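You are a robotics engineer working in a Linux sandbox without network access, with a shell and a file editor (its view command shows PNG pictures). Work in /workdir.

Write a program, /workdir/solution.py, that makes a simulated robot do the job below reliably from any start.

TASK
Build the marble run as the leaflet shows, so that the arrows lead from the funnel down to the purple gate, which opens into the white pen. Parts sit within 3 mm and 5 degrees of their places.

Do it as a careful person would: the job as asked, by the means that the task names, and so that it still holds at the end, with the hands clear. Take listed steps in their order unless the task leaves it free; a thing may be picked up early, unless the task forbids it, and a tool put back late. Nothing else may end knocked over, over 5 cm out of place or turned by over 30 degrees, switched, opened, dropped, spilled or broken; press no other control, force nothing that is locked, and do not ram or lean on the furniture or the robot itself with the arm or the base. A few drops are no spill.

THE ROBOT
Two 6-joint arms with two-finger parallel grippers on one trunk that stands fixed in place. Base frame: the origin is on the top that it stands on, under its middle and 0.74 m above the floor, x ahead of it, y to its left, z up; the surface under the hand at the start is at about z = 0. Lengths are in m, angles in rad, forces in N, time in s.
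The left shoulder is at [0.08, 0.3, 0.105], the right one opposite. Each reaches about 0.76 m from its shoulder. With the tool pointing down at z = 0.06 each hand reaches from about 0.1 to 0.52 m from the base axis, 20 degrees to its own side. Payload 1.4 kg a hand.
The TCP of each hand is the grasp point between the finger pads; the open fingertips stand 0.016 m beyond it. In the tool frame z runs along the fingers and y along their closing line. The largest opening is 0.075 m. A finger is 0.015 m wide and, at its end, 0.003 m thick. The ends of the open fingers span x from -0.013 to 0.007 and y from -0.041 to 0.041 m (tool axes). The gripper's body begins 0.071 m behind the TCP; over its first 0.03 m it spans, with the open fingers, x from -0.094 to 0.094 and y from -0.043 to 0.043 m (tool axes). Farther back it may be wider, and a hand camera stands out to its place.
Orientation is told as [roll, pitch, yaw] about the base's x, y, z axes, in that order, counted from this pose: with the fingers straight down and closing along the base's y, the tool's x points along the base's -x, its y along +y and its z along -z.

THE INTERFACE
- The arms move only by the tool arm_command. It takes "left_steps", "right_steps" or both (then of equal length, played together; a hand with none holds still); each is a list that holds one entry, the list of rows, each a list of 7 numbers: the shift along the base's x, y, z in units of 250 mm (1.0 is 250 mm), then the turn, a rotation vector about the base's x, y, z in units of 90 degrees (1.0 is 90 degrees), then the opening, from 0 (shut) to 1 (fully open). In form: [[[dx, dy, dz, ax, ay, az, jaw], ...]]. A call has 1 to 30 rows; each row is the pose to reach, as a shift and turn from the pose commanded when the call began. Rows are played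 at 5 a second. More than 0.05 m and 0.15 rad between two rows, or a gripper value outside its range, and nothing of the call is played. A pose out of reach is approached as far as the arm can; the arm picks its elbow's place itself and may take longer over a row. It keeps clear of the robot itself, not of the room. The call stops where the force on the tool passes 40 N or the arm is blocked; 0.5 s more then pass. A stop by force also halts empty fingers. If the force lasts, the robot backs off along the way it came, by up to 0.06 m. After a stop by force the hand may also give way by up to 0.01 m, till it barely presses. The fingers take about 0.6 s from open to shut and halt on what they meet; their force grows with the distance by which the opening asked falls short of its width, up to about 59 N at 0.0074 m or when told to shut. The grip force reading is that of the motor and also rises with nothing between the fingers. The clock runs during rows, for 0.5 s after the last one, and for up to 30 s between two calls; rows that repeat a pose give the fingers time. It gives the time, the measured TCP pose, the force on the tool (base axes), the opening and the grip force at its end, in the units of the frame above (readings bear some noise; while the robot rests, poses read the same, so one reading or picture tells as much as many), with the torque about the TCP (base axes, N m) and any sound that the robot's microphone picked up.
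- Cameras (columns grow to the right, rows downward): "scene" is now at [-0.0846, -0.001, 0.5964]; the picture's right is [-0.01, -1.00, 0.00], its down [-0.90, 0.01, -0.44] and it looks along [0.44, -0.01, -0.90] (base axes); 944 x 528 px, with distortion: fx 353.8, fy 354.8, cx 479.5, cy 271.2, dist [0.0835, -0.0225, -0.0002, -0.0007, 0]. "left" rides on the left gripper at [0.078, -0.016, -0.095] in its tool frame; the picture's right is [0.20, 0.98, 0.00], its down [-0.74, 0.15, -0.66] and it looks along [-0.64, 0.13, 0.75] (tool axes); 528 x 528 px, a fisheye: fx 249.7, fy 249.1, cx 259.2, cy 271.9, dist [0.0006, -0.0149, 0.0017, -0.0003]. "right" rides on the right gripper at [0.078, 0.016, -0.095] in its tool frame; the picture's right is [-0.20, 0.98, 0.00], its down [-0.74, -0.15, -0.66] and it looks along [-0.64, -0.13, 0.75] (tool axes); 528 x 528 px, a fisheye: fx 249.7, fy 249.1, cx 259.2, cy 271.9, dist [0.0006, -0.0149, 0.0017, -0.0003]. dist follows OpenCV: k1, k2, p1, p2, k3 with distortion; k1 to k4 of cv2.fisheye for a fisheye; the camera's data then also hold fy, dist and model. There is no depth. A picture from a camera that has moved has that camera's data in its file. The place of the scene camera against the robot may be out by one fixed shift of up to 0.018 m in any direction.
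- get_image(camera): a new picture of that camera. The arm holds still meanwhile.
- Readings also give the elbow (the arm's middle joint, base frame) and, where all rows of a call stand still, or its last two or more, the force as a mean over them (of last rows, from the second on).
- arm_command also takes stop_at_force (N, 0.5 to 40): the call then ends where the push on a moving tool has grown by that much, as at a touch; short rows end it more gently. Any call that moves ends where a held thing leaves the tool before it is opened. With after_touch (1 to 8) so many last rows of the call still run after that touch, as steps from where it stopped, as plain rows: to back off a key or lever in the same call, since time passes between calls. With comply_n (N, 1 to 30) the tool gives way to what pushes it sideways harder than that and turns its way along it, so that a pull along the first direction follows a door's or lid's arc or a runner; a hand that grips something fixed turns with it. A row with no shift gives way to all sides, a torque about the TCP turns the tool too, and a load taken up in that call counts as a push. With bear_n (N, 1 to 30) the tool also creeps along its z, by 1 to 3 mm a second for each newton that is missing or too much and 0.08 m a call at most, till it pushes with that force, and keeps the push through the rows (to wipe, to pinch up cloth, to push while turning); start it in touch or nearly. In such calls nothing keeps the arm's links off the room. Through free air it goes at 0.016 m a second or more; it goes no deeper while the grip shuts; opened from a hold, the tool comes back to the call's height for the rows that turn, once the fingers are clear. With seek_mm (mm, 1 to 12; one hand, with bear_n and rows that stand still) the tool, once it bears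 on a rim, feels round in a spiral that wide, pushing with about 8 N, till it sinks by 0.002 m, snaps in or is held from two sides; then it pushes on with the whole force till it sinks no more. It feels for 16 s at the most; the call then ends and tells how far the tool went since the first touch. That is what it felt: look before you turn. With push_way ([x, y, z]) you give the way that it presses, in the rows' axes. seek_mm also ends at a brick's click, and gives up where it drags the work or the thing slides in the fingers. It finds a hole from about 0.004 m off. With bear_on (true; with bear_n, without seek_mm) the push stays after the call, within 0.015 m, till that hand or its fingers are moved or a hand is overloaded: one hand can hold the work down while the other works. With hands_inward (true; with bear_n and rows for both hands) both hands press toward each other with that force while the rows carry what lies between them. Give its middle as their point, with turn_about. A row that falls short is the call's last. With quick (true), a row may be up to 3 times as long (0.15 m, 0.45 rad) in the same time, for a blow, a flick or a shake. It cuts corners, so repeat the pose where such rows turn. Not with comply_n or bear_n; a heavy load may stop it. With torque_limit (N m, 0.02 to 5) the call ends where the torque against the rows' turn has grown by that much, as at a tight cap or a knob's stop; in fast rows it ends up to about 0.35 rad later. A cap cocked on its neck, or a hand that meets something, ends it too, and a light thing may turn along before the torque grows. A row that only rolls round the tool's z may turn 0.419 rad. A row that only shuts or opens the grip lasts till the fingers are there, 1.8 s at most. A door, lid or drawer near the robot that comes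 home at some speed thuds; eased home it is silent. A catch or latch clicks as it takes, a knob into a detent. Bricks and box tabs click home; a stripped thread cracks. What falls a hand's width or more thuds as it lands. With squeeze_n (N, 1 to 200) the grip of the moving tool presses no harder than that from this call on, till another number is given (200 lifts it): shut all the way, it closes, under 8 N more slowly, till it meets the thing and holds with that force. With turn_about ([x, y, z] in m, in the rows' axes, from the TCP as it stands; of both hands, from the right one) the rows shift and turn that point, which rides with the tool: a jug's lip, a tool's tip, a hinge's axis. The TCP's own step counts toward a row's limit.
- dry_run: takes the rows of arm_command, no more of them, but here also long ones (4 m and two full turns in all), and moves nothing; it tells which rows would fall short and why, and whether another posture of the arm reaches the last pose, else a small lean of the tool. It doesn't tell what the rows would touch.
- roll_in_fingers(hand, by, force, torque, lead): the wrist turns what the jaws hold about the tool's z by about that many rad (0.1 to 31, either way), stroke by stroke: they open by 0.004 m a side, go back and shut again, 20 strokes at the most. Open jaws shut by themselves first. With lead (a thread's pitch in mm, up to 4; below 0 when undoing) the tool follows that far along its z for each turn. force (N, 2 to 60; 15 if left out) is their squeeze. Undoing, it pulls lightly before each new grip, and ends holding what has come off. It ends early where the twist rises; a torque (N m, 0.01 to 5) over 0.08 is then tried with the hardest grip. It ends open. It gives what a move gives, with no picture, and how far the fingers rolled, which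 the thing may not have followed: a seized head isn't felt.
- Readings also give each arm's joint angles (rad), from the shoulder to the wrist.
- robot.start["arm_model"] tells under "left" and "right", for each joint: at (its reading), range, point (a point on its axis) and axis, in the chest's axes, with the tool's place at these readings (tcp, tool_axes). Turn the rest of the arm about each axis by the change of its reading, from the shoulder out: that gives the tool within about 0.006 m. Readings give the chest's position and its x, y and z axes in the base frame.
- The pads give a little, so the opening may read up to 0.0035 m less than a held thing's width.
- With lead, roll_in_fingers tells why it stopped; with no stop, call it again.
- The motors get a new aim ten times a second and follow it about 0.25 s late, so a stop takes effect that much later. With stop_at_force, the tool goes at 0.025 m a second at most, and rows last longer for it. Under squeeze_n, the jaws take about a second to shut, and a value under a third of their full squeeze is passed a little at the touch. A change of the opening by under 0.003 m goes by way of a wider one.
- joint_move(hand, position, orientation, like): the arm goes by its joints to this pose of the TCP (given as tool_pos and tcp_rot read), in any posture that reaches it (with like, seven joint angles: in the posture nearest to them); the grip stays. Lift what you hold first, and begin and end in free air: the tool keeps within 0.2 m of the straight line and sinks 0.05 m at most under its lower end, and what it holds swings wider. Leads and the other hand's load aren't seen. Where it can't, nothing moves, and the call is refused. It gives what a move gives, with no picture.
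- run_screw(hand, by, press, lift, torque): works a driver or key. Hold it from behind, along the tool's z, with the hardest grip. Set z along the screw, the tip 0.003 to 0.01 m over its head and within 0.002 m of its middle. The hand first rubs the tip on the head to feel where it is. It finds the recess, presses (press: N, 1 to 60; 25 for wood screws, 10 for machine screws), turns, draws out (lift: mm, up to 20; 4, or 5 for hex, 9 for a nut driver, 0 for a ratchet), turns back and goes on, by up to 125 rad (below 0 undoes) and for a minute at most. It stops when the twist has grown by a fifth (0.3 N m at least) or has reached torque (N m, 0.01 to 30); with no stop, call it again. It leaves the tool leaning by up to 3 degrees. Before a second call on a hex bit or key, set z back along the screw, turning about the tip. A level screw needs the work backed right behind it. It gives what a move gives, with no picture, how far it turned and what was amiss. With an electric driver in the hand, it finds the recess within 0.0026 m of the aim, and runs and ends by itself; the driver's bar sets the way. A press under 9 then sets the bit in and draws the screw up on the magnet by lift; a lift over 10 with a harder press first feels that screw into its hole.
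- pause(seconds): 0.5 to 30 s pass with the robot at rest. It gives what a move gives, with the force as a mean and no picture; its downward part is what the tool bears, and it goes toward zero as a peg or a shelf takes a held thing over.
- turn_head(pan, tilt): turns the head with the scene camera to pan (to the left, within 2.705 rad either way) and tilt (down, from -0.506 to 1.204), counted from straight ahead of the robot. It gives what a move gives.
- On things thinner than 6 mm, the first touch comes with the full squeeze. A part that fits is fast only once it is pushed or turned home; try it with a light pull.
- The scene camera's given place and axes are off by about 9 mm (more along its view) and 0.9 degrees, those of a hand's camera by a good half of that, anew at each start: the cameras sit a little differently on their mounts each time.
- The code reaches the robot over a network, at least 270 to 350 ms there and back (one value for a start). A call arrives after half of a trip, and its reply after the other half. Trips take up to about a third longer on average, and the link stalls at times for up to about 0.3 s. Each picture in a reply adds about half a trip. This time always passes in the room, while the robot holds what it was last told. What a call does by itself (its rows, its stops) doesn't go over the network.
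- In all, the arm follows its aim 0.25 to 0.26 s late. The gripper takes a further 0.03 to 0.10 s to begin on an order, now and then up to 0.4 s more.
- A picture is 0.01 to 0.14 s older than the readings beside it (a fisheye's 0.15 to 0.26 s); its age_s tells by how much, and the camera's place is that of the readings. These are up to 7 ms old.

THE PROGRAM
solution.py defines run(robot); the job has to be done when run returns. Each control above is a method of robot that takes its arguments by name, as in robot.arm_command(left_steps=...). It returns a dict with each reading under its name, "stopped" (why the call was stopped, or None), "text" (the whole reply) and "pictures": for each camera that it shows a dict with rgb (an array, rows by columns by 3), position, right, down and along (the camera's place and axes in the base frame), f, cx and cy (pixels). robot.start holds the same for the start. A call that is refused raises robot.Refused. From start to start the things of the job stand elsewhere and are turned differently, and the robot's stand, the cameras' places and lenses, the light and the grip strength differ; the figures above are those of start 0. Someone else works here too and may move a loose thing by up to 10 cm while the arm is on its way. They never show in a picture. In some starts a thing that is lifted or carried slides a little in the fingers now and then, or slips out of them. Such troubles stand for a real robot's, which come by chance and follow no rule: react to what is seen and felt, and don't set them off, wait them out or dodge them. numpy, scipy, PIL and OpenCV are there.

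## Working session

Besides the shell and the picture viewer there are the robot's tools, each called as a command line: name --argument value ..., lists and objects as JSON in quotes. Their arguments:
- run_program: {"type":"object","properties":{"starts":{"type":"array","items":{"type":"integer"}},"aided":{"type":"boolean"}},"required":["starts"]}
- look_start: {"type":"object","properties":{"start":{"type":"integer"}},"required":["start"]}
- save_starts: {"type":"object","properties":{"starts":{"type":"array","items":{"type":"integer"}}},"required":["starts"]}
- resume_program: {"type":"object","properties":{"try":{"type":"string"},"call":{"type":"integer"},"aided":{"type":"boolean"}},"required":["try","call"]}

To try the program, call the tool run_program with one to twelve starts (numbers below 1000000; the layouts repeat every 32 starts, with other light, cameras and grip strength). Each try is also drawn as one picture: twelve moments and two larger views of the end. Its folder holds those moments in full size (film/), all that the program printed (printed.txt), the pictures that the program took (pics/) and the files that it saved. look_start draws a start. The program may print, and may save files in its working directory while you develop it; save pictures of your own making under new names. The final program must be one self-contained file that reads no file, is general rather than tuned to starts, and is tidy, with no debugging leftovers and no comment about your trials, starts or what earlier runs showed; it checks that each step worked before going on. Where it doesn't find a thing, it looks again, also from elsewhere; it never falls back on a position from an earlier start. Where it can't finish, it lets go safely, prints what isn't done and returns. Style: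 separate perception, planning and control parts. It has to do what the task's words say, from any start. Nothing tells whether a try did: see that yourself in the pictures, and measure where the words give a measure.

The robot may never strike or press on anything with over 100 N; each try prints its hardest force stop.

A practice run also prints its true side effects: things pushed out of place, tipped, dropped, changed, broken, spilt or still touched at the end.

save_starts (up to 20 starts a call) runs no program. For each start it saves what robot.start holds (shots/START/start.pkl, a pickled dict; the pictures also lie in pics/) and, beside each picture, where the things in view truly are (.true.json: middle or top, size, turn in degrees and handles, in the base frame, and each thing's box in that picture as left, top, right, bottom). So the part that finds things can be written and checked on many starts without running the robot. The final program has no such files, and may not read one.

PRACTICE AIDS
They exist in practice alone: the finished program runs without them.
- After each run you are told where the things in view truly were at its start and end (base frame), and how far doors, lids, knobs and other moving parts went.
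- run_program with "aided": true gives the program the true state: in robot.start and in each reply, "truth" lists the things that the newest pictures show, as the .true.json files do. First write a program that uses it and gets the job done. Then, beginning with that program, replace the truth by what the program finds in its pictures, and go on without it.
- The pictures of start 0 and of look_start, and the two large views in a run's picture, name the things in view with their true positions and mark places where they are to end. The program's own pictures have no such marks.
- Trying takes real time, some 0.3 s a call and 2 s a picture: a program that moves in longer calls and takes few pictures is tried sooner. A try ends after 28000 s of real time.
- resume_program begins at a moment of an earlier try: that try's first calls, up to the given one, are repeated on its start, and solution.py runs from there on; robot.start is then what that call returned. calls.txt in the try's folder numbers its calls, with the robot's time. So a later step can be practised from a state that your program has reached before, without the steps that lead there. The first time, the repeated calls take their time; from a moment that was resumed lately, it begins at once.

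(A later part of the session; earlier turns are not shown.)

```bash
cd /workdir; mkdir -p dev v; cat > dev/survey.py <<'E'
import json,glob,pickle,numpy as np,cv2,os
for s in range(32):
    if not os.path.exists(f'shots/{s}'): continue
    T={}
    for f in glob.glob(f'shots/{s}/pics/*.true.json'):
        for t in json.load(open(f))['things']:
            T[(t['name'],tuple(t['centre']))]=t
    d=pickle.load(open(f'shots/{s}/start.pkl','rb'))
    print('==',s,d['head pan, tilt'],d['left_tool_pos'],d['right_tool_pos'],d['chest position'],d['pictures']['scene']['position'],d['pictures']['scene']['f'])
    for k,t in sorted(T.items()):
        if s<4 or t['name'] in('marble run board','marble run leaflet'):print('  ',t['name'],t['centre'],t['size'],t['yaw'],t['tilt'],t['foot_top_z'],{a:b for a,b in t.items() if a not in('name','centre','size','yaw','tilt','foot_top_z','box')})
    from collections import Counter
    print('  ',dict(Counter(k[0] for k in T)))
E
python3 dev/survey.py
```

```text
== 0 [-0.014, 1.117] [0.3969, 0.2954, 0.1125] [0.397, -0.2959, 0.119] [-0.0001, 0.0, 0.1051] [-0.0846 -0.001   0.5964] 353.8
   blue chute [0.23, -0.31, 0.025] [0.179, 0.044, 0.049] -85.0 0 [0.0, 0.049] {}
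   green chute [0.481, 0.296, 0.025] [0.179, 0.044, 0.049] -90.0 0 [0.0, 0.049] {}
   marble [0.629, -0.33, 0.012] [0.014, 0.014, 0.014] -90.0 0 [0.005, 0.019] {}
   marble funnel [0.368, -0.533, 0.021] [0.059, 0.059, 0.042] 22.0 0 [0.0, 0.042] {}
   marble run board [0.409, 0.011, 0.016] [0.23, 0.195, 0.032] -90.0 0 [0.0, 0.032] {}
   purple gate [0.108, -0.06, 0.025] [0.051, 0.044, 0.049] 97.0 0 [0.0, 0.049] {}
   red chute [0.369, 0.327, 0.025] [0.179, 0.044, 0.049] -83.0 0 [0.0, 0.049] {}
   tower roof [0.309, -0.374, 0.021] [0.044, 0.044, 0.042] -176.0 0 [0.0, 0.042] {}
   tower roof [0.424, 0.513, 0.021] [0.044, 0.044, 0.042] 10.0 0 [0.0, 0.042] {}
   tower tube [0.232, 0.314, 0.025] [0.044, 0.044, 0.049] -108.0 0 [0.0, 0.049] {}
   tower tube [0.252, 0.074, 0.025] [0.044, 0.044, 0.049] -151.0 0 [0.0, 0.049] {}
   tower tube [0.281, 0.525, 0.025] [0.044, 0.044, 0.049] -119.0 0 [0.0, 0.049] {}
   tower tube [0.3, 0.188, 0.025] [0.044, 0.044, 0.049] -142.0 0 [0.0, 0.049] {}
   tower tube [0.333, -0.289, 0.025] [0.044, 0.044, 0.049] 19.0 0 [0.0, 0.049] {}
   tower tube [0.584, -0.241, 0.025] [0.044, 0.044, 0.049] 7.0 0 [0.0, 0.049] {}
   yellow chute [0.427, -0.27, 0.025] [0.179, 0.044, 0.049] -99.0 0 [0.0, 0.049] {}
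   {'marble run board': 1, 'purple gate': 1, 'blue chute': 1, 'green chute': 1, 'yellow chute': 1, 'red chute': 1, 'tower tube': 6, 'marble funnel': 1, 'tower roof': 2, 'marble': 1}
== 1 [0.269, 1.042] [0.3962, 0.296, 0.1162] [0.3977, -0.2953, 0.1225] [0.0001, -0.0, 0.1051] [-0.0804  0.0218  0.6023] 334.1
   blue chute [0.406, 0.054, 0.025] [0.179, 0.044, 0.049] 92.0 0 [0.0, 0.049] {}
   green chute [0.528, 0.584, 0.025] [0.179, 0.044, 0.049] 14.0 0 [0.0, 0.049] {}
   marble funnel [0.064, 0.146, 0.021] [0.059, 0.059, 0.042] 149.0 0 [0.0, 0.042] {}
   marble run board [0.353, 0.3, 0.016] [0.23, 0.195, 0.032] -86.0 0 [0.0, 0.032] {}
   marble run leaflet [0.61, 0.3, 0.133] [0.42, 0.193, 0.265] -93.0 0 [0.0, 0.265] {}
   purple gate [0.178, 0.181, 0.025] [0.051, 0.044, 0.049] 38.0 0 [0.0, 0.049] {}
   red chute [0.37, 0.588, 0.025] [0.179, 0.044, 0.049] 85.0 0 [0.0, 0.049] {}
   tower roof [0.42, 0.721, 0.021] [0.044, 0.044, 0.042] -174.0 0 [0.0, 0.042] {}
   tower roof [0.569, 0.012, 0.021] [0.044, 0.044, 0.042] -34.0 0 [0.0, 0.042] {}
   tower tube [0.078, 0.506, 0.025] [0.044, 0.044, 0.049] 99.0 0 [0.0, 0.049] {}
   tower tube [0.197, 0.543, 0.025] [0.044, 0.044, 0.049] -1.0 0 [0.0, 0.049] {}
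   tower tube [0.248, 0.807, 0.025] [0.044, 0.044, 0.049] 8.0 0 [0.0, 0.049] {}
   tower tube [0.283, 0.107, 0.025] [0.044, 0.044, 0.049] -177.0 0 [0.0, 0.049] {}
   tower tube [0.294, 0.655, 0.025] [0.044, 0.044, 0.049] -21.0 0 [0.0, 0.049] {}
   tower tube [0.497, -0.223, 0.025] [0.044, 0.044, 0.049] -60.0 0 [0.0, 0.049] {}
   yellow chute [0.136, -0.115, 0.025] [0.179, 0.044, 0.049] -59.0 0 [0.0, 0.049] {}
   {'marble run board': 1, 'purple gate': 1, 'blue chute': 1, 'green chute': 1, 'yellow chute': 1, 'red chute': 1, 'tower tube': 6, 'marble funnel': 1, 'tower roof': 2, 'marble run leaflet': 1}
== 2 [-0.372, 1.093] [0.3975, 0.295, 0.1122] [0.3965, -0.2953, 0.1188] [-0.0, -0.0001, 0.105] [-0.0876 -0.0282  0.5982] 314.7
   blue chute [0.352, -0.286, 0.025] [0.179, 0.044, 0.049] 102.0 0 [0.0, 0.049] {}
   green chute [0.433, -0.003, 0.025] [0.179, 0.044, 0.049] -91.0 0 [0.0, 0.049] {}
   marble [0.629, -0.38, 0.012] [0.014, 0.014, 0.014] -90.0 0 [0.005, 0.019] {}
   marble funnel [0.478, -0.541, 0.021] [0.059, 0.059, 0.042] -161.0 0 [0.0, 0.042] {}
   marble run board [0.245, 0.018, 0.016] [0.23, 0.195, 0.032] 17.0 0 [0.0, 0.032] {}
   purple gate [0.238, -0.493, 0.025] [0.051, 0.044, 0.049] 70.0 0 [0.0, 0.049] {}
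   red chute [0.359, 0.265, 0.025] [0.179, 0.044, 0.049] 85.0 0 [0.0, 0.049] {}
   tower roof [0.238, -0.271, 0.021] [0.044, 0.044, 0.042] -38.0 0 [0.0, 0.042] {}
   tower roof [0.251, 0.325, 0.021] [0.044, 0.044, 0.042] 160.0 0 [0.0, 0.042] {}
   tower tube [0.177, 0.238, 0.025] [0.044, 0.044, 0.049] -118.0 0 [0.0, 0.049] {}
   tower tube [0.275, 0.193, 0.025] [0.044, 0.044, 0.049] -20.0 0 [0.0, 0.049] {}
   tower tube [0.431, -0.423, 0.025] [0.044, 0.044, 0.049] 162.0 0 [0.0, 0.049] {}
   tower tube [0.5, 0.355, 0.025] [0.044, 0.044, 0.049] -145.0 0 [0.0, 0.049] {}
   tower tube [0.533, -0.397, 0.025] [0.044, 0.044, 0.049] 152.0 0 [0.0, 0.049] {}
   tower tube [0.555, 0.209, 0.025] [0.044, 0.044, 0.049] 91.0 0 [0.0, 0.049] {}
   yellow chute [0.451, -0.223, 0.025] [0.179, 0.044, 0.049] -104.0 0 [0.0, 0.049] {}
   {'marble run board': 1, 'purple gate': 1, 'blue chute': 1, 'green chute': 1, 'yellow chute': 1, 'red chute': 1, 'tower tube': 6, 'marble funnel': 1, 'tower roof': 2, 'marble': 1}
== 3 [-0.412, 0.998] [0.3989, 0.2949, 0.1065] [0.3984, -0.2943, 0.1219] [-0.0001, -0.0, 0.105] [-0.0808 -0.0345  0.606 ] 377.8
   blue chute [0.308, -0.464, 0.025] [0.179, 0.044, 0.049] 82.0 0 [0.0, 0.049] {}
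   green chute [0.395, 0.08, 0.025] [0.179, 0.044, 0.049] -87.0 0 [0.0, 0.049] {}
   marble funnel [0.056, -0.558, 0.021] [0.059, 0.059, 0.042] -93.0 0 [0.0, 0.042] {}
   marble run board [0.334, -0.177, 0.016] [0.23, 0.195, 0.032] 76.0 0 [0.0, 0.032] {}
   marble run leaflet [0.57, -0.19, 0.133] [0.42, 0.193, 0.265] -90.0 0 [0.0, 0.265] {}
   purple gate [0.215, -0.538, 0.025] [0.051, 0.044, 0.049] -126.0 0 [0.0, 0.049] {}
   red chute [0.307, 0.121, 0.025] [0.179, 0.044, 0.049] 88.0 0 [0.0, 0.049] {}
   tower roof [0.381, -0.652, 0.021] [0.044, 0.044, 0.042] -146.0 0 [0.0, 0.042] {}
   tower roof [0.469, 0.254, 0.021] [0.044, 0.044, 0.042] 57.0 0 [0.0, 0.042] {}
   tower tube [0.159, -0.051, 0.025] [0.044, 0.044, 0.049] -45.0 0 [0.0, 0.049] {}
   tower tube [0.194, 0.118, 0.025] [0.044, 0.044, 0.049] 16.0 0 [0.0, 0.049] {}
   tower tube [0.384, 0.321, 0.025] [0.044, 0.044, 0.049] -160.0 0 [0.0, 0.049] {}
   tower tube [0.392, -0.377, 0.025] [0.044, 0.044, 0.049] 3.0 0 [0.0, 0.049] {}
   tower tube [0.448, -0.48, 0.025] [0.044, 0.044, 0.049] -69.0 0 [0.0, 0.049] {}
   tower tube [0.508, 0.097, 0.025] [0.044, 0.044, 0.049] 32.0 0 [0.0, 0.049] {}
   yellow chute [0.262, -0.694, 0.025] [0.179, 0.044, 0.049] 97.0 0 [0.0, 0.049] {}
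   {'marble run board': 1, 'purple gate': 1, 'blue chute': 1, 'green chute': 1, 'yellow chute': 1, 'red chute': 1, 'tower tube': 6, 'marble funnel': 1, 'tower roof': 2, 'marble run leaflet': 1}
== 4 [0.347, 1.03] [0.3969, 0.2953, 0.1158] [0.3938, -0.2954, 0.1226] [-0.0001, 0.0, 0.1049] [-0.0814  0.0284  0.6034] 385.4
   marble run board [0.331, 0.275, 0.016] [0.23, 0.195, 0.032] -85.0 0 [0.0, 0.032] {}
   marble run leaflet [0.627, 0.275, 0.133] [0.42, 0.193, 0.265] -89.0 0 [0.0, 0.265] {}
   {'marble run board': 1, 'purple gate': 1, 'blue chute': 1, 'green chute': 1, 'yellow chute': 1, 'red chute': 1, 'tower tube': 6, 'marble funnel': 1, 'tower roof': 2, 'marble run leaflet': 1}
== 5 [0.0, 1.002] [0.3936, 0.2956, 0.1176] [0.3971, -0.2948, 0.1236] [-0.0, 0.0, 0.1049] [-0.0739  0.      0.6057] 385.8
   marble run board [0.213, -0.057, 0.016] [0.23, 0.195, 0.032] -180.0 0 [0.0, 0.032] {}
   {'marble run board': 1, 'purple gate': 1, 'blue chute': 1, 'green chute': 1, 'yellow chute': 1, 'red chute': 1, 'tower tube': 6, 'marble funnel': 1, 'tower roof': 2, 'marble': 1}
== 6 [-0.344, 1.007] [0.3973, 0.2957, 0.1161] [0.3949, -0.2951, 0.1213] [0.0001, -0.0, 0.105] [-0.0794 -0.0289  0.6053] 421.2
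   marble run board [0.356, -0.107, 0.016] [0.23, 0.195, 0.032] -96.0 0 [0.0, 0.032] {}
   marble run leaflet [0.614, -0.155, 0.133] [0.42, 0.193, 0.265] -91.0 0 [0.0, 0.265] {}
   {'marble run board': 1, 'purple gate': 1, 'blue chute': 1, 'green chute': 1, 'yellow chute': 1, 'red chute': 1, 'tower tube': 6, 'marble funnel': 1, 'tower roof': 2, 'marble run leaflet': 1}
== 7 [0.089, 1.019] [0.3961, 0.2951, 0.1073] [0.27, -0.4654, 0.135] [-0.0001, 0.0002, 0.1049] [-0.0757  0.0075  0.6042] 329.7
   marble run board [0.382, -0.044, 0.016] [0.23, 0.195, 0.032] -82.0 0 [0.0, 0.032] {}
   {'marble run board': 1, 'purple gate': 1, 'blue chute': 1, 'green chute': 1, 'yellow chute': 1, 'red chute': 1, 'tower tube': 6, 'marble funnel': 1, 'tower roof': 2, 'marble': 1}
== 8 [0.002, 1.107] [0.3959, 0.2951, 0.1131] [0.3975, -0.2958, 0.1192] [0.0001, 0.0, 0.1051] [-8.350e-02  1.000e-04  5.972e-01] 378.0
   marble run board [0.347, -0.03, 0.016] [0.23, 0.195, 0.032] -90.0 0 [0.0, 0.032] {}
   {'marble run board': 1, 'purple gate': 1, 'blue chute': 1, 'green chute': 1, 'yellow chute': 1, 'red chute': 1, 'tower tube': 6, 'marble funnel': 1, 'tower roof': 2, 'marble': 1}
== 9 [0.079, 0.997] [0.3976, 0.295, 0.1076] [0.3979, -0.2961, 0.129] [0.0001, 0.0001, 0.1048] [-0.0737  0.0068  0.6061] 334.3
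   marble run board [0.301, 0.179, 0.016] [0.23, 0.195, 0.032] 92.0 0 [0.0, 0.032] {}
   {'marble run board': 1, 'purple gate': 1, 'blue chute': 1, 'green chute': 1, 'yellow chute': 1, 'red chute': 1, 'tower tube': 6, 'marble funnel': 1, 'tower roof': 2, 'marble': 1}
== 10 [0.257, 1.0] [0.3973, 0.2952, 0.1211] [0.3963, -0.2953, 0.122] [0.0, -0.0001, 0.1048] [-0.0766  0.0219  0.6059] 329.2
   marble run board [0.34, 0.131, 0.016] [0.23, 0.195, 0.032] -88.0 0 [0.0, 0.032] {}
   {'marble run board': 1, 'purple gate': 1, 'blue chute': 1, 'green chute': 1, 'yellow chute': 1, 'red chute': 1, 'tower tube': 6, 'marble funnel': 1, 'tower roof': 2, 'marble': 1}
== 11 [-0.194, 1.176] [0.3962, 0.2952, 0.1131] [0.1882, -0.6301, 0.1166] [0.0, -0.0, 0.1049] [-0.0918 -0.0134  0.5921] 313.6
   marble run board [0.333, -0.289, 0.016] [0.23, 0.195, 0.032] -78.0 0 [0.0, 0.032] {}
   {'marble run board': 1, 'purple gate': 1, 'blue chute': 1, 'green chute': 1, 'yellow chute': 1, 'red chute': 1, 'tower tube': 6, 'marble funnel': 1, 'tower roof': 2, 'marble': 1}
== 12 [-0.073, 1.103] [0.3965, 0.2949, 0.1132] [0.3976, -0.2954, 0.1196] [0.0001, 0.0002, 0.1048] [-0.0835 -0.0056  0.5974] 378.7
   marble run board [0.261, -0.11, 0.016] [0.23, 0.195, 0.032] -7.0 0 [0.0, 0.032] {}
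   marble run leaflet [0.615, -0.201, 0.133] [0.42, 0.193, 0.265] -89.0 0 [0.0, 0.265] {}
   {'marble run board': 1, 'purple gate': 1, 'blue chute': 1, 'green chute': 1, 'yellow chute': 1, 'red chute': 1, 'tower tube': 6, 'marble funnel': 1, 'tower roof': 2, 'marble run leaflet': 1}
== 13 [0.206, 0.86] [0.2199, 0.6178, 0.1101] [0.3967, -0.296, 0.1199] [0.0, -0.0, 0.1052] [-0.0643  0.02    0.6188] 367.3
   marble run board [0.382, 0.034, 0.016] [0.23, 0.195, 0.032] -83.0 0 [0.0, 0.032] {}
   {'marble run board': 1, 'purple gate': 1, 'blue chute': 1, 'green chute': 1, 'yellow chute': 1, 'red chute': 1, 'tower tube': 6, 'marble funnel': 1, 'tower roof': 2, 'marble': 1}
== 14 [-0.162, 1.023] [0.3922, 0.2955, 0.1133] [0.3971, -0.2959, 0.1192] [0.0002, 0.0, 0.105] [-0.0769 -0.0136  0.6038] 353.7
   marble run board [0.281, -0.035, 0.016] [0.23, 0.195, 0.032] -177.0 0 [0.0, 0.032] {}
   {'marble run board': 1, 'purple gate': 1, 'blue chute': 1, 'green chute': 1, 'yellow chute': 1, 'red chute': 1, 'tower tube': 6, 'marble funnel': 1, 'tower roof': 2, 'marble': 1}
== 15 [0.218, 1.052] [0.396, 0.2954, 0.1128] [0.3964, -0.2955, 0.1195] [0.0, 0.0002, 0.1048] [-0.0803  0.0177  0.6016] 436.6
   marble run board [0.368, 0.189, 0.016] [0.23, 0.195, 0.032] 178.0 0 [0.0, 0.032] {}
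   marble run leaflet [0.608, 0.124, 0.133] [0.42, 0.193, 0.265] -90.0 0 [0.0, 0.265] {}
   {'marble run board': 1, 'purple gate': 1, 'blue chute': 1, 'green chute': 1, 'yellow chute': 1, 'red chute': 1, 'tower tube': 6, 'marble funnel': 1, 'tower roof': 2, 'marble run leaflet': 1}
== 16 [-0.293, 1.018] [0.3963, 0.2954, 0.1121] [0.3981, -0.2948, 0.119] [-0.0, -0.0001, 0.105] [-0.0788 -0.0245  0.6045] 378.8
   marble run board [0.308, -0.213, 0.016] [0.23, 0.195, 0.032] 10.0 0 [0.0, 0.032] {}
   marble run leaflet [0.616, -0.261, 0.133] [0.42, 0.193, 0.265] -94.0 0 [0.0, 0.265] {}
   {'marble run board': 1, 'purple gate': 1, 'blue chute': 1, 'green chute': 1, 'yellow chute': 1, 'red chute': 1, 'tower tube': 6, 'marble funnel': 1, 'tower roof': 2, 'marble run leaflet': 1}
== 17 [-0.147, 0.967] [0.3985, 0.2947, 0.1118] [0.3981, -0.2949, 0.1193] [0.0001, 0.0, 0.1049] [-0.0718 -0.013   0.6088] 397.7
   marble run board [0.368, -0.151, 0.016] [0.23, 0.195, 0.032] -80.0 0 [0.0, 0.032] {}
   marble run leaflet [0.611, -0.126, 0.133] [0.42, 0.193, 0.265] -91.0 0 [0.0, 0.265] {}
   {'marble run board': 1, 'purple gate': 1, 'blue chute': 1, 'green chute': 1, 'yellow chute': 1, 'red chute': 1, 'tower tube': 6, 'marble funnel': 1, 'tower roof': 2, 'marble run leaflet': 1}
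== 18 [0.056, 0.89] [0.3958, 0.2955, 0.1111] [0.3993, -0.2956, 0.1186] [0.0001, -0.0002, 0.1052] [-0.0647  0.0052  0.6158] 333.2
   marble run board [0.347, 0.12, 0.016] [0.23, 0.195, 0.032] -90.0 0 [0.0, 0.032] {}
   marble run leaflet [0.604, 0.149, 0.133] [0.42, 0.193, 0.265] -82.0 0 [0.0, 0.265] {}
   {'marble run board': 1, 'purple gate': 1, 'blue chute': 1, 'green chute': 1, 'yellow chute': 1, 'red chute': 1, 'tower tube': 6, 'marble funnel': 1, 'tower roof': 2, 'marble run leaflet': 1}
== 19 [-0.216, 1.018] [0.3982, 0.2951, 0.1114] [0.2519, -0.4831, 0.118] [0.0001, -0.0001, 0.1051] [-0.0772 -0.0181  0.6044] 385.8
   marble run board [0.392, -0.14, 0.016] [0.23, 0.195, 0.032] -93.0 0 [0.0, 0.032] {}
   {'marble run board': 1, 'purple gate': 1, 'blue chute': 1, 'green chute': 1, 'yellow chute': 1, 'red chute': 1, 'tower tube': 6, 'marble funnel': 1, 'tower roof': 2, 'marble': 1}
== 20 [0.447, 1.068] [0.1594, 0.5397, 0.1209] [0.3984, -0.2956, 0.1196] [-0.0001, 0.0001, 0.105] [-0.0878  0.0346  0.6002] 351.5
   marble run board [0.247, 0.271, 0.016] [0.23, 0.195, 0.032] 90.0 0 [0.0, 0.032] {}
   {'marble run board': 1, 'purple gate': 1, 'blue chute': 1, 'green chute': 1, 'yellow chute': 1, 'red chute': 1, 'tower tube': 6, 'marble funnel': 1, 'tower roof': 2, 'marble': 1}
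== 21 [0.108, 1.026] [0.3972, 0.2953, 0.1161] [0.3944, -0.2953, 0.1228] [0.0, -0.0, 0.105] [-0.0765  0.0092  0.6037] 391.3
   marble run board [0.227, 0.069, 0.016] [0.23, 0.195, 0.032] -140.0 0 [0.0, 0.032] {}
   {'marble run board': 1, 'purple gate': 1, 'blue chute': 1, 'green chute': 1, 'yellow chute': 1, 'red chute': 1, 'tower tube': 6, 'marble funnel': 1, 'tower roof': 2, 'marble': 1}
== 22 [-0.264, 0.981] [0.3984, 0.2948, 0.1119] [0.3984, -0.2951, 0.119] [0.0001, 0.0001, 0.1048] [-0.0751 -0.0228  0.6075] 335.5
   marble run board [0.227, -0.117, 0.016] [0.23, 0.195, 0.032] -176.0 0 [0.0, 0.032] {}
   marble run leaflet [0.613, -0.144, 0.133] [0.42, 0.193, 0.265] -86.0 0 [0.0, 0.265] {}
   {'marble run board': 1, 'purple gate': 1, 'blue chute': 1, 'green chute': 1, 'yellow chute': 1, 'red chute': 1, 'tower tube': 6, 'marble funnel': 1, 'tower roof': 2, 'marble run leaflet': 1}
== 23 [-0.398, 1.019] [0.398, 0.2946, 0.1157] [0.3972, -0.2963, 0.1188] [-0.0, -0.0, 0.1048] [-0.082  -0.0328  0.6043] 399.2
   marble run board [0.38, -0.172, 0.016] [0.23, 0.195, 0.032] 179.0 0 [0.0, 0.032] {}
   marble run leaflet [0.624, -0.13, 0.133] [0.42, 0.193, 0.265] -90.0 0 [0.0, 0.265] {}
   {'marble run board': 1, 'purple gate': 1, 'blue chute': 1, 'green chute': 1, 'yellow chute': 1, 'red chute': 1, 'tower tube': 6, 'marble funnel': 1, 'tower roof': 2, 'marble run leaflet': 1}
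== 24 [-0.094, 0.939] [0.3947, 0.2956, 0.1156] [0.3968, -0.2954, 0.1218] [0.0, -0.0001, 0.105] [-0.0689 -0.0086  0.6113] 427.9
   marble run board [0.32, -0.03, 0.016] [0.23, 0.195, 0.032] 36.0 0 [0.0, 0.032] {}
   {'marble run board': 1, 'purple gate': 1, 'blue chute': 1, 'green chute': 1, 'yellow chute': 1, 'red chute': 1, 'tower tube': 5, 'marble funnel': 1, 'tower roof': 2, 'marble': 1, 'marble dish': 1}
== 25 [-0.255, 1.018] [0.3968, 0.2952, 0.1132] [0.3989, -0.2953, 0.1194] [-0.0, -0.0, 0.105] [-0.0779 -0.0213  0.6044] 414.2
   marble run board [0.28, -0.188, 0.016] [0.23, 0.195, 0.032] -91.0 0 [0.0, 0.032] {}
   marble run leaflet [0.621, -0.247, 0.133] [0.42, 0.193, 0.265] -91.0 0 [0.0, 0.265] {}
   {'marble run board': 1, 'purple gate': 1, 'blue chute': 1, 'green chute': 1, 'yellow chute': 1, 'red chute': 1, 'tower tube': 6, 'marble funnel': 1, 'tower roof': 2, 'marble run leaflet': 1}
== 26 [-0.304, 1.0] [0.3987, 0.2951, 0.1134] [0.1862, -0.5302, 0.1189] [0.0, 0.0, 0.1051] [-0.0776 -0.0258  0.6058] 377.7
   marble run board [0.386, -0.252, 0.016] [0.23, 0.195, 0.032] -94.0 0 [0.0, 0.032] {}
   {'marble run board': 1, 'purple gate': 1, 'blue chute': 1, 'green chute': 1, 'yellow chute': 1, 'red chute': 1, 'tower tube': 6, 'marble funnel': 1, 'tower roof': 2}
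== 27 [-0.131, 0.942] [0.3962, 0.2951, 0.1121] [0.3968, -0.295, 0.1191] [0.0001, 0.0001, 0.1051] [-0.0696 -0.012   0.611 ] 382.7
   marble run board [0.324, -0.144, 0.016] [0.23, 0.195, 0.032] 170.0 0 [0.0, 0.032] {}
   marble run leaflet [0.614, -0.069, 0.133] [0.42, 0.193, 0.265] -86.0 0 [0.0, 0.265] {}
   {'marble run board': 1, 'purple gate': 1, 'blue chute': 1, 'green chute': 1, 'yellow chute': 1, 'red chute': 1, 'tower tube': 6, 'marble funnel': 1, 'tower roof': 2, 'marble run leaflet': 1}
== 28 [0.26, 1.009] [0.3965, 0.2953, 0.1127] [0.3969, -0.2951, 0.119] [0.0001, -0.0001, 0.105] [-0.0773  0.022   0.6051] 428.0
   marble run board [0.379, 0.062, 0.016] [0.23, 0.195, 0.032] -104.0 0 [0.0, 0.032] {}
   {'marble run board': 1, 'purple gate': 1, 'blue chute': 1, 'green chute': 1, 'yellow chute': 1, 'red chute': 1, 'tower tube': 6, 'marble funnel': 1, 'tower roof': 2, 'marble': 1}
== 29 [-0.276, 0.953] [0.3959, 0.2956, 0.1122] [0.3965, -0.2954, 0.1191] [-0.0001, -0.0001, 0.105] [-0.0731 -0.0246  0.61  ] 381.6
   marble run board [0.23, -0.093, 0.016] [0.23, 0.195, 0.032] -170.0 0 [0.0, 0.032] {}
   marble run leaflet [0.624, -0.13, 0.133] [0.42, 0.193, 0.265] -90.0 0 [0.0, 0.265] {}
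   {'marble run board': 1, 'purple gate': 1, 'blue chute': 1, 'green chute': 1, 'yellow chute': 1, 'red chute': 1, 'tower tube': 6, 'marble funnel': 1, 'tower roof': 2, 'marble run leaflet': 1}
== 30 [-0.098, 1.009] [0.3918, 0.2956, 0.1136] [0.3961, -0.2954, 0.1189] [0.0001, 0.0001, 0.105] [-0.0749 -0.0084  0.6051] 335.1
   marble run board [0.286, -0.033, 0.016] [0.23, 0.195, 0.032] -93.0 0 [0.0, 0.032] {}
   {'marble run board': 1, 'purple gate': 1, 'blue chute': 1, 'green chute': 1, 'yellow chute': 1, 'red chute': 1, 'tower tube': 6, 'marble funnel': 1, 'tower roof': 2, 'marble': 1}
== 31 [0.148, 0.998] [0.3969, 0.2954, 0.1133] [0.3977, -0.2956, 0.1198] [-0.0001, -0.0001, 0.105] [-0.0746  0.0128  0.6059] 418.1
   marble run board [0.366, 0.033, 0.016] [0.23, 0.195, 0.032] -95.0 0 [0.0, 0.032] {}
   {'marble run board': 1, 'purple gate': 1, 'blue chute': 1, 'green chute': 1, 'yellow chute': 1, 'red chute': 1, 'tower tube': 6, 'marble funnel': 1, 'tower roof': 2, 'marble': 1}
```

```bash
cd /workdir; cat > dev/mont.py <<'E'
import cv2,numpy as np
for g in range(8):
    ims=[cv2.imread(f'shots/{s}/pics/000_scene.png') for s in range(g*4,g*4+4)]
    for i,im in enumerate(ims): cv2.putText(im,str(g*4+i),(10,30),0,1,(0,0,255),2)
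    cv2.imwrite(f'v/m{g}.jpg',np.vstack([np.hstack(ims[:2]),np.hstack(ims[2:])]),[1,90])
E
python3 dev/mont.py
```

```text
(no output)
```

View /workdir/v/m0.jpg

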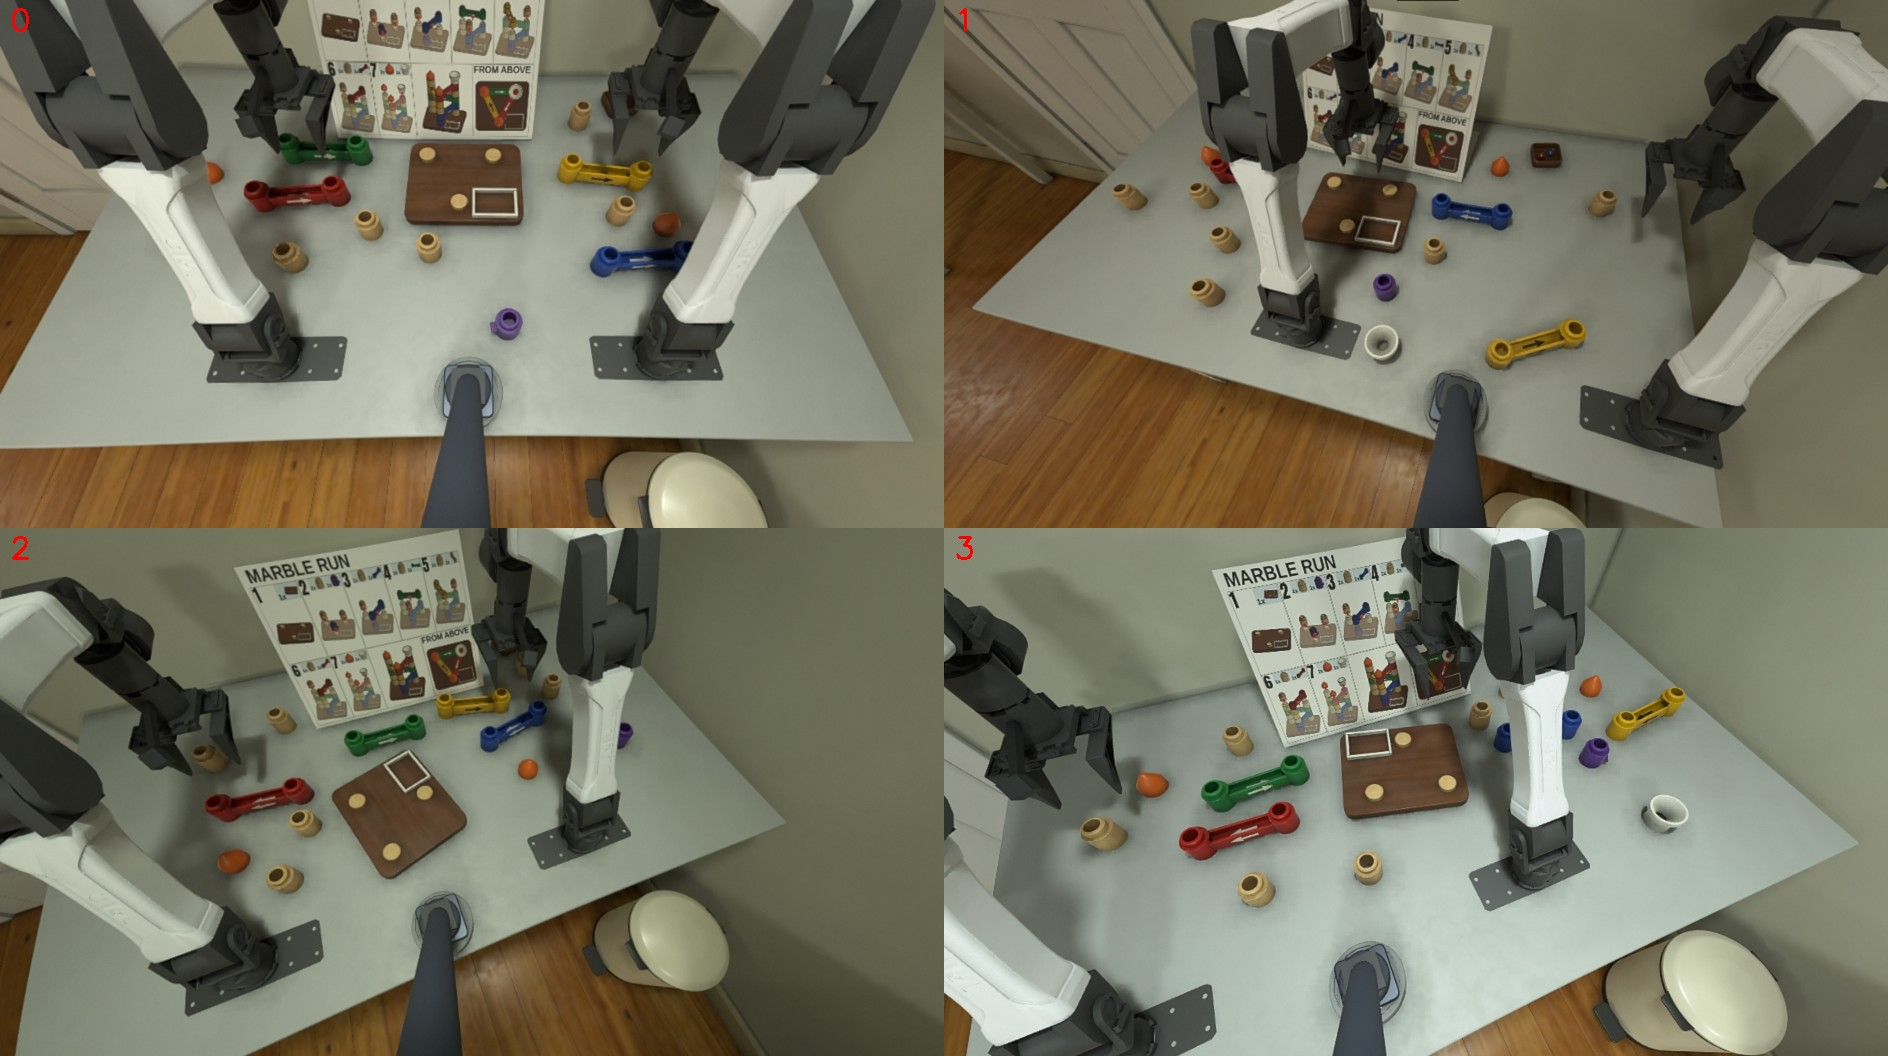

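View /workdir/v/m1.jpg

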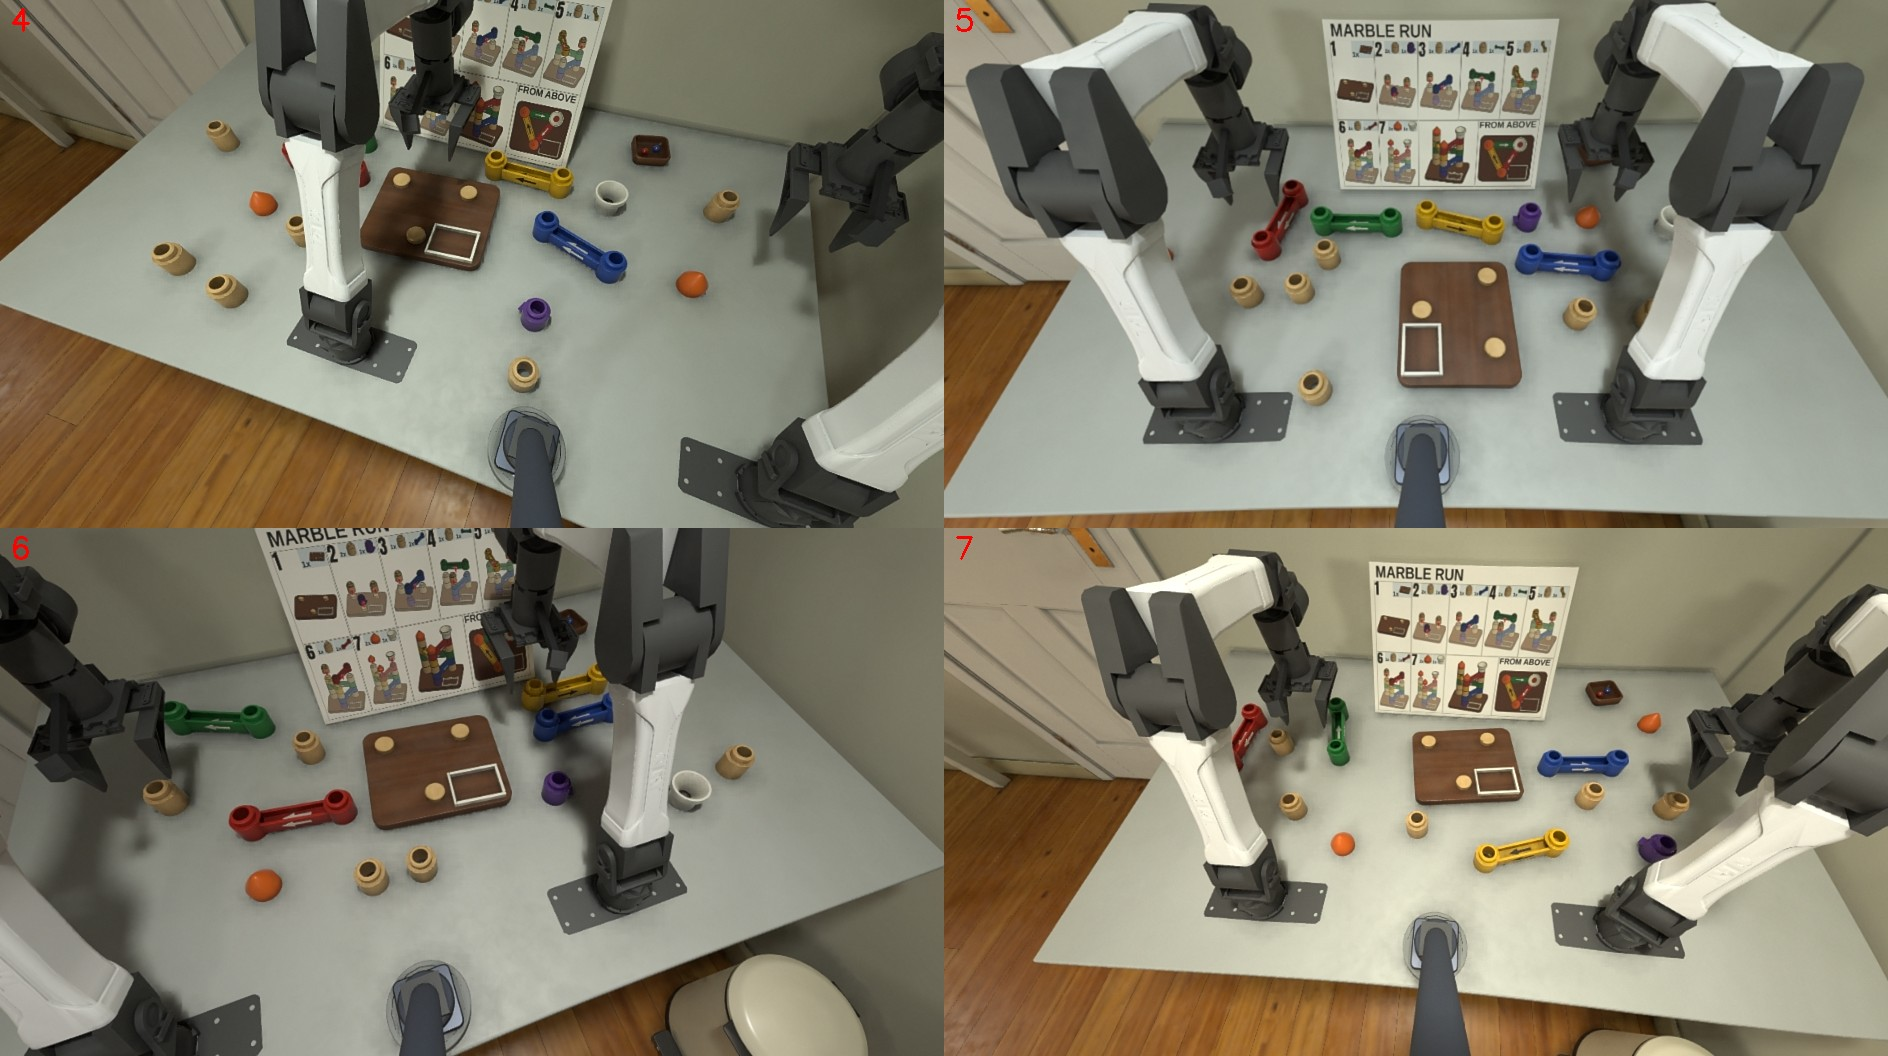

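```bash
cd /workdir; cat > dev/leaf.py <<'E'
import cv2,numpy as np
out=[]
for s in range(32):
    im=cv2.imread(f'shots/{s}/pics/000_scene.png')
    out.append(cv2.resize(im,None,fx=.5,fy=.5,interpolation=cv2.INTER_AREA))
    cv2.putText(out[-1],str(s),(5,20),0,.7,(0,0,255),2)
cv2.imwrite('v/all.jpg',np.vstack([np.hstack(out[8+i*4:12+i*4]) for i in range(6)]),[1,92])
im=cv2.imread('shots/5/pics/000_scene.png')[10:200,370:625]
cv2.imwrite('v/l5.png',cv2.resize(im,None,fx=6,fy=6,interpolation=cv2.INTER_CUBIC))
E
python3 dev/leaf.py
```

```text
(no output)
```

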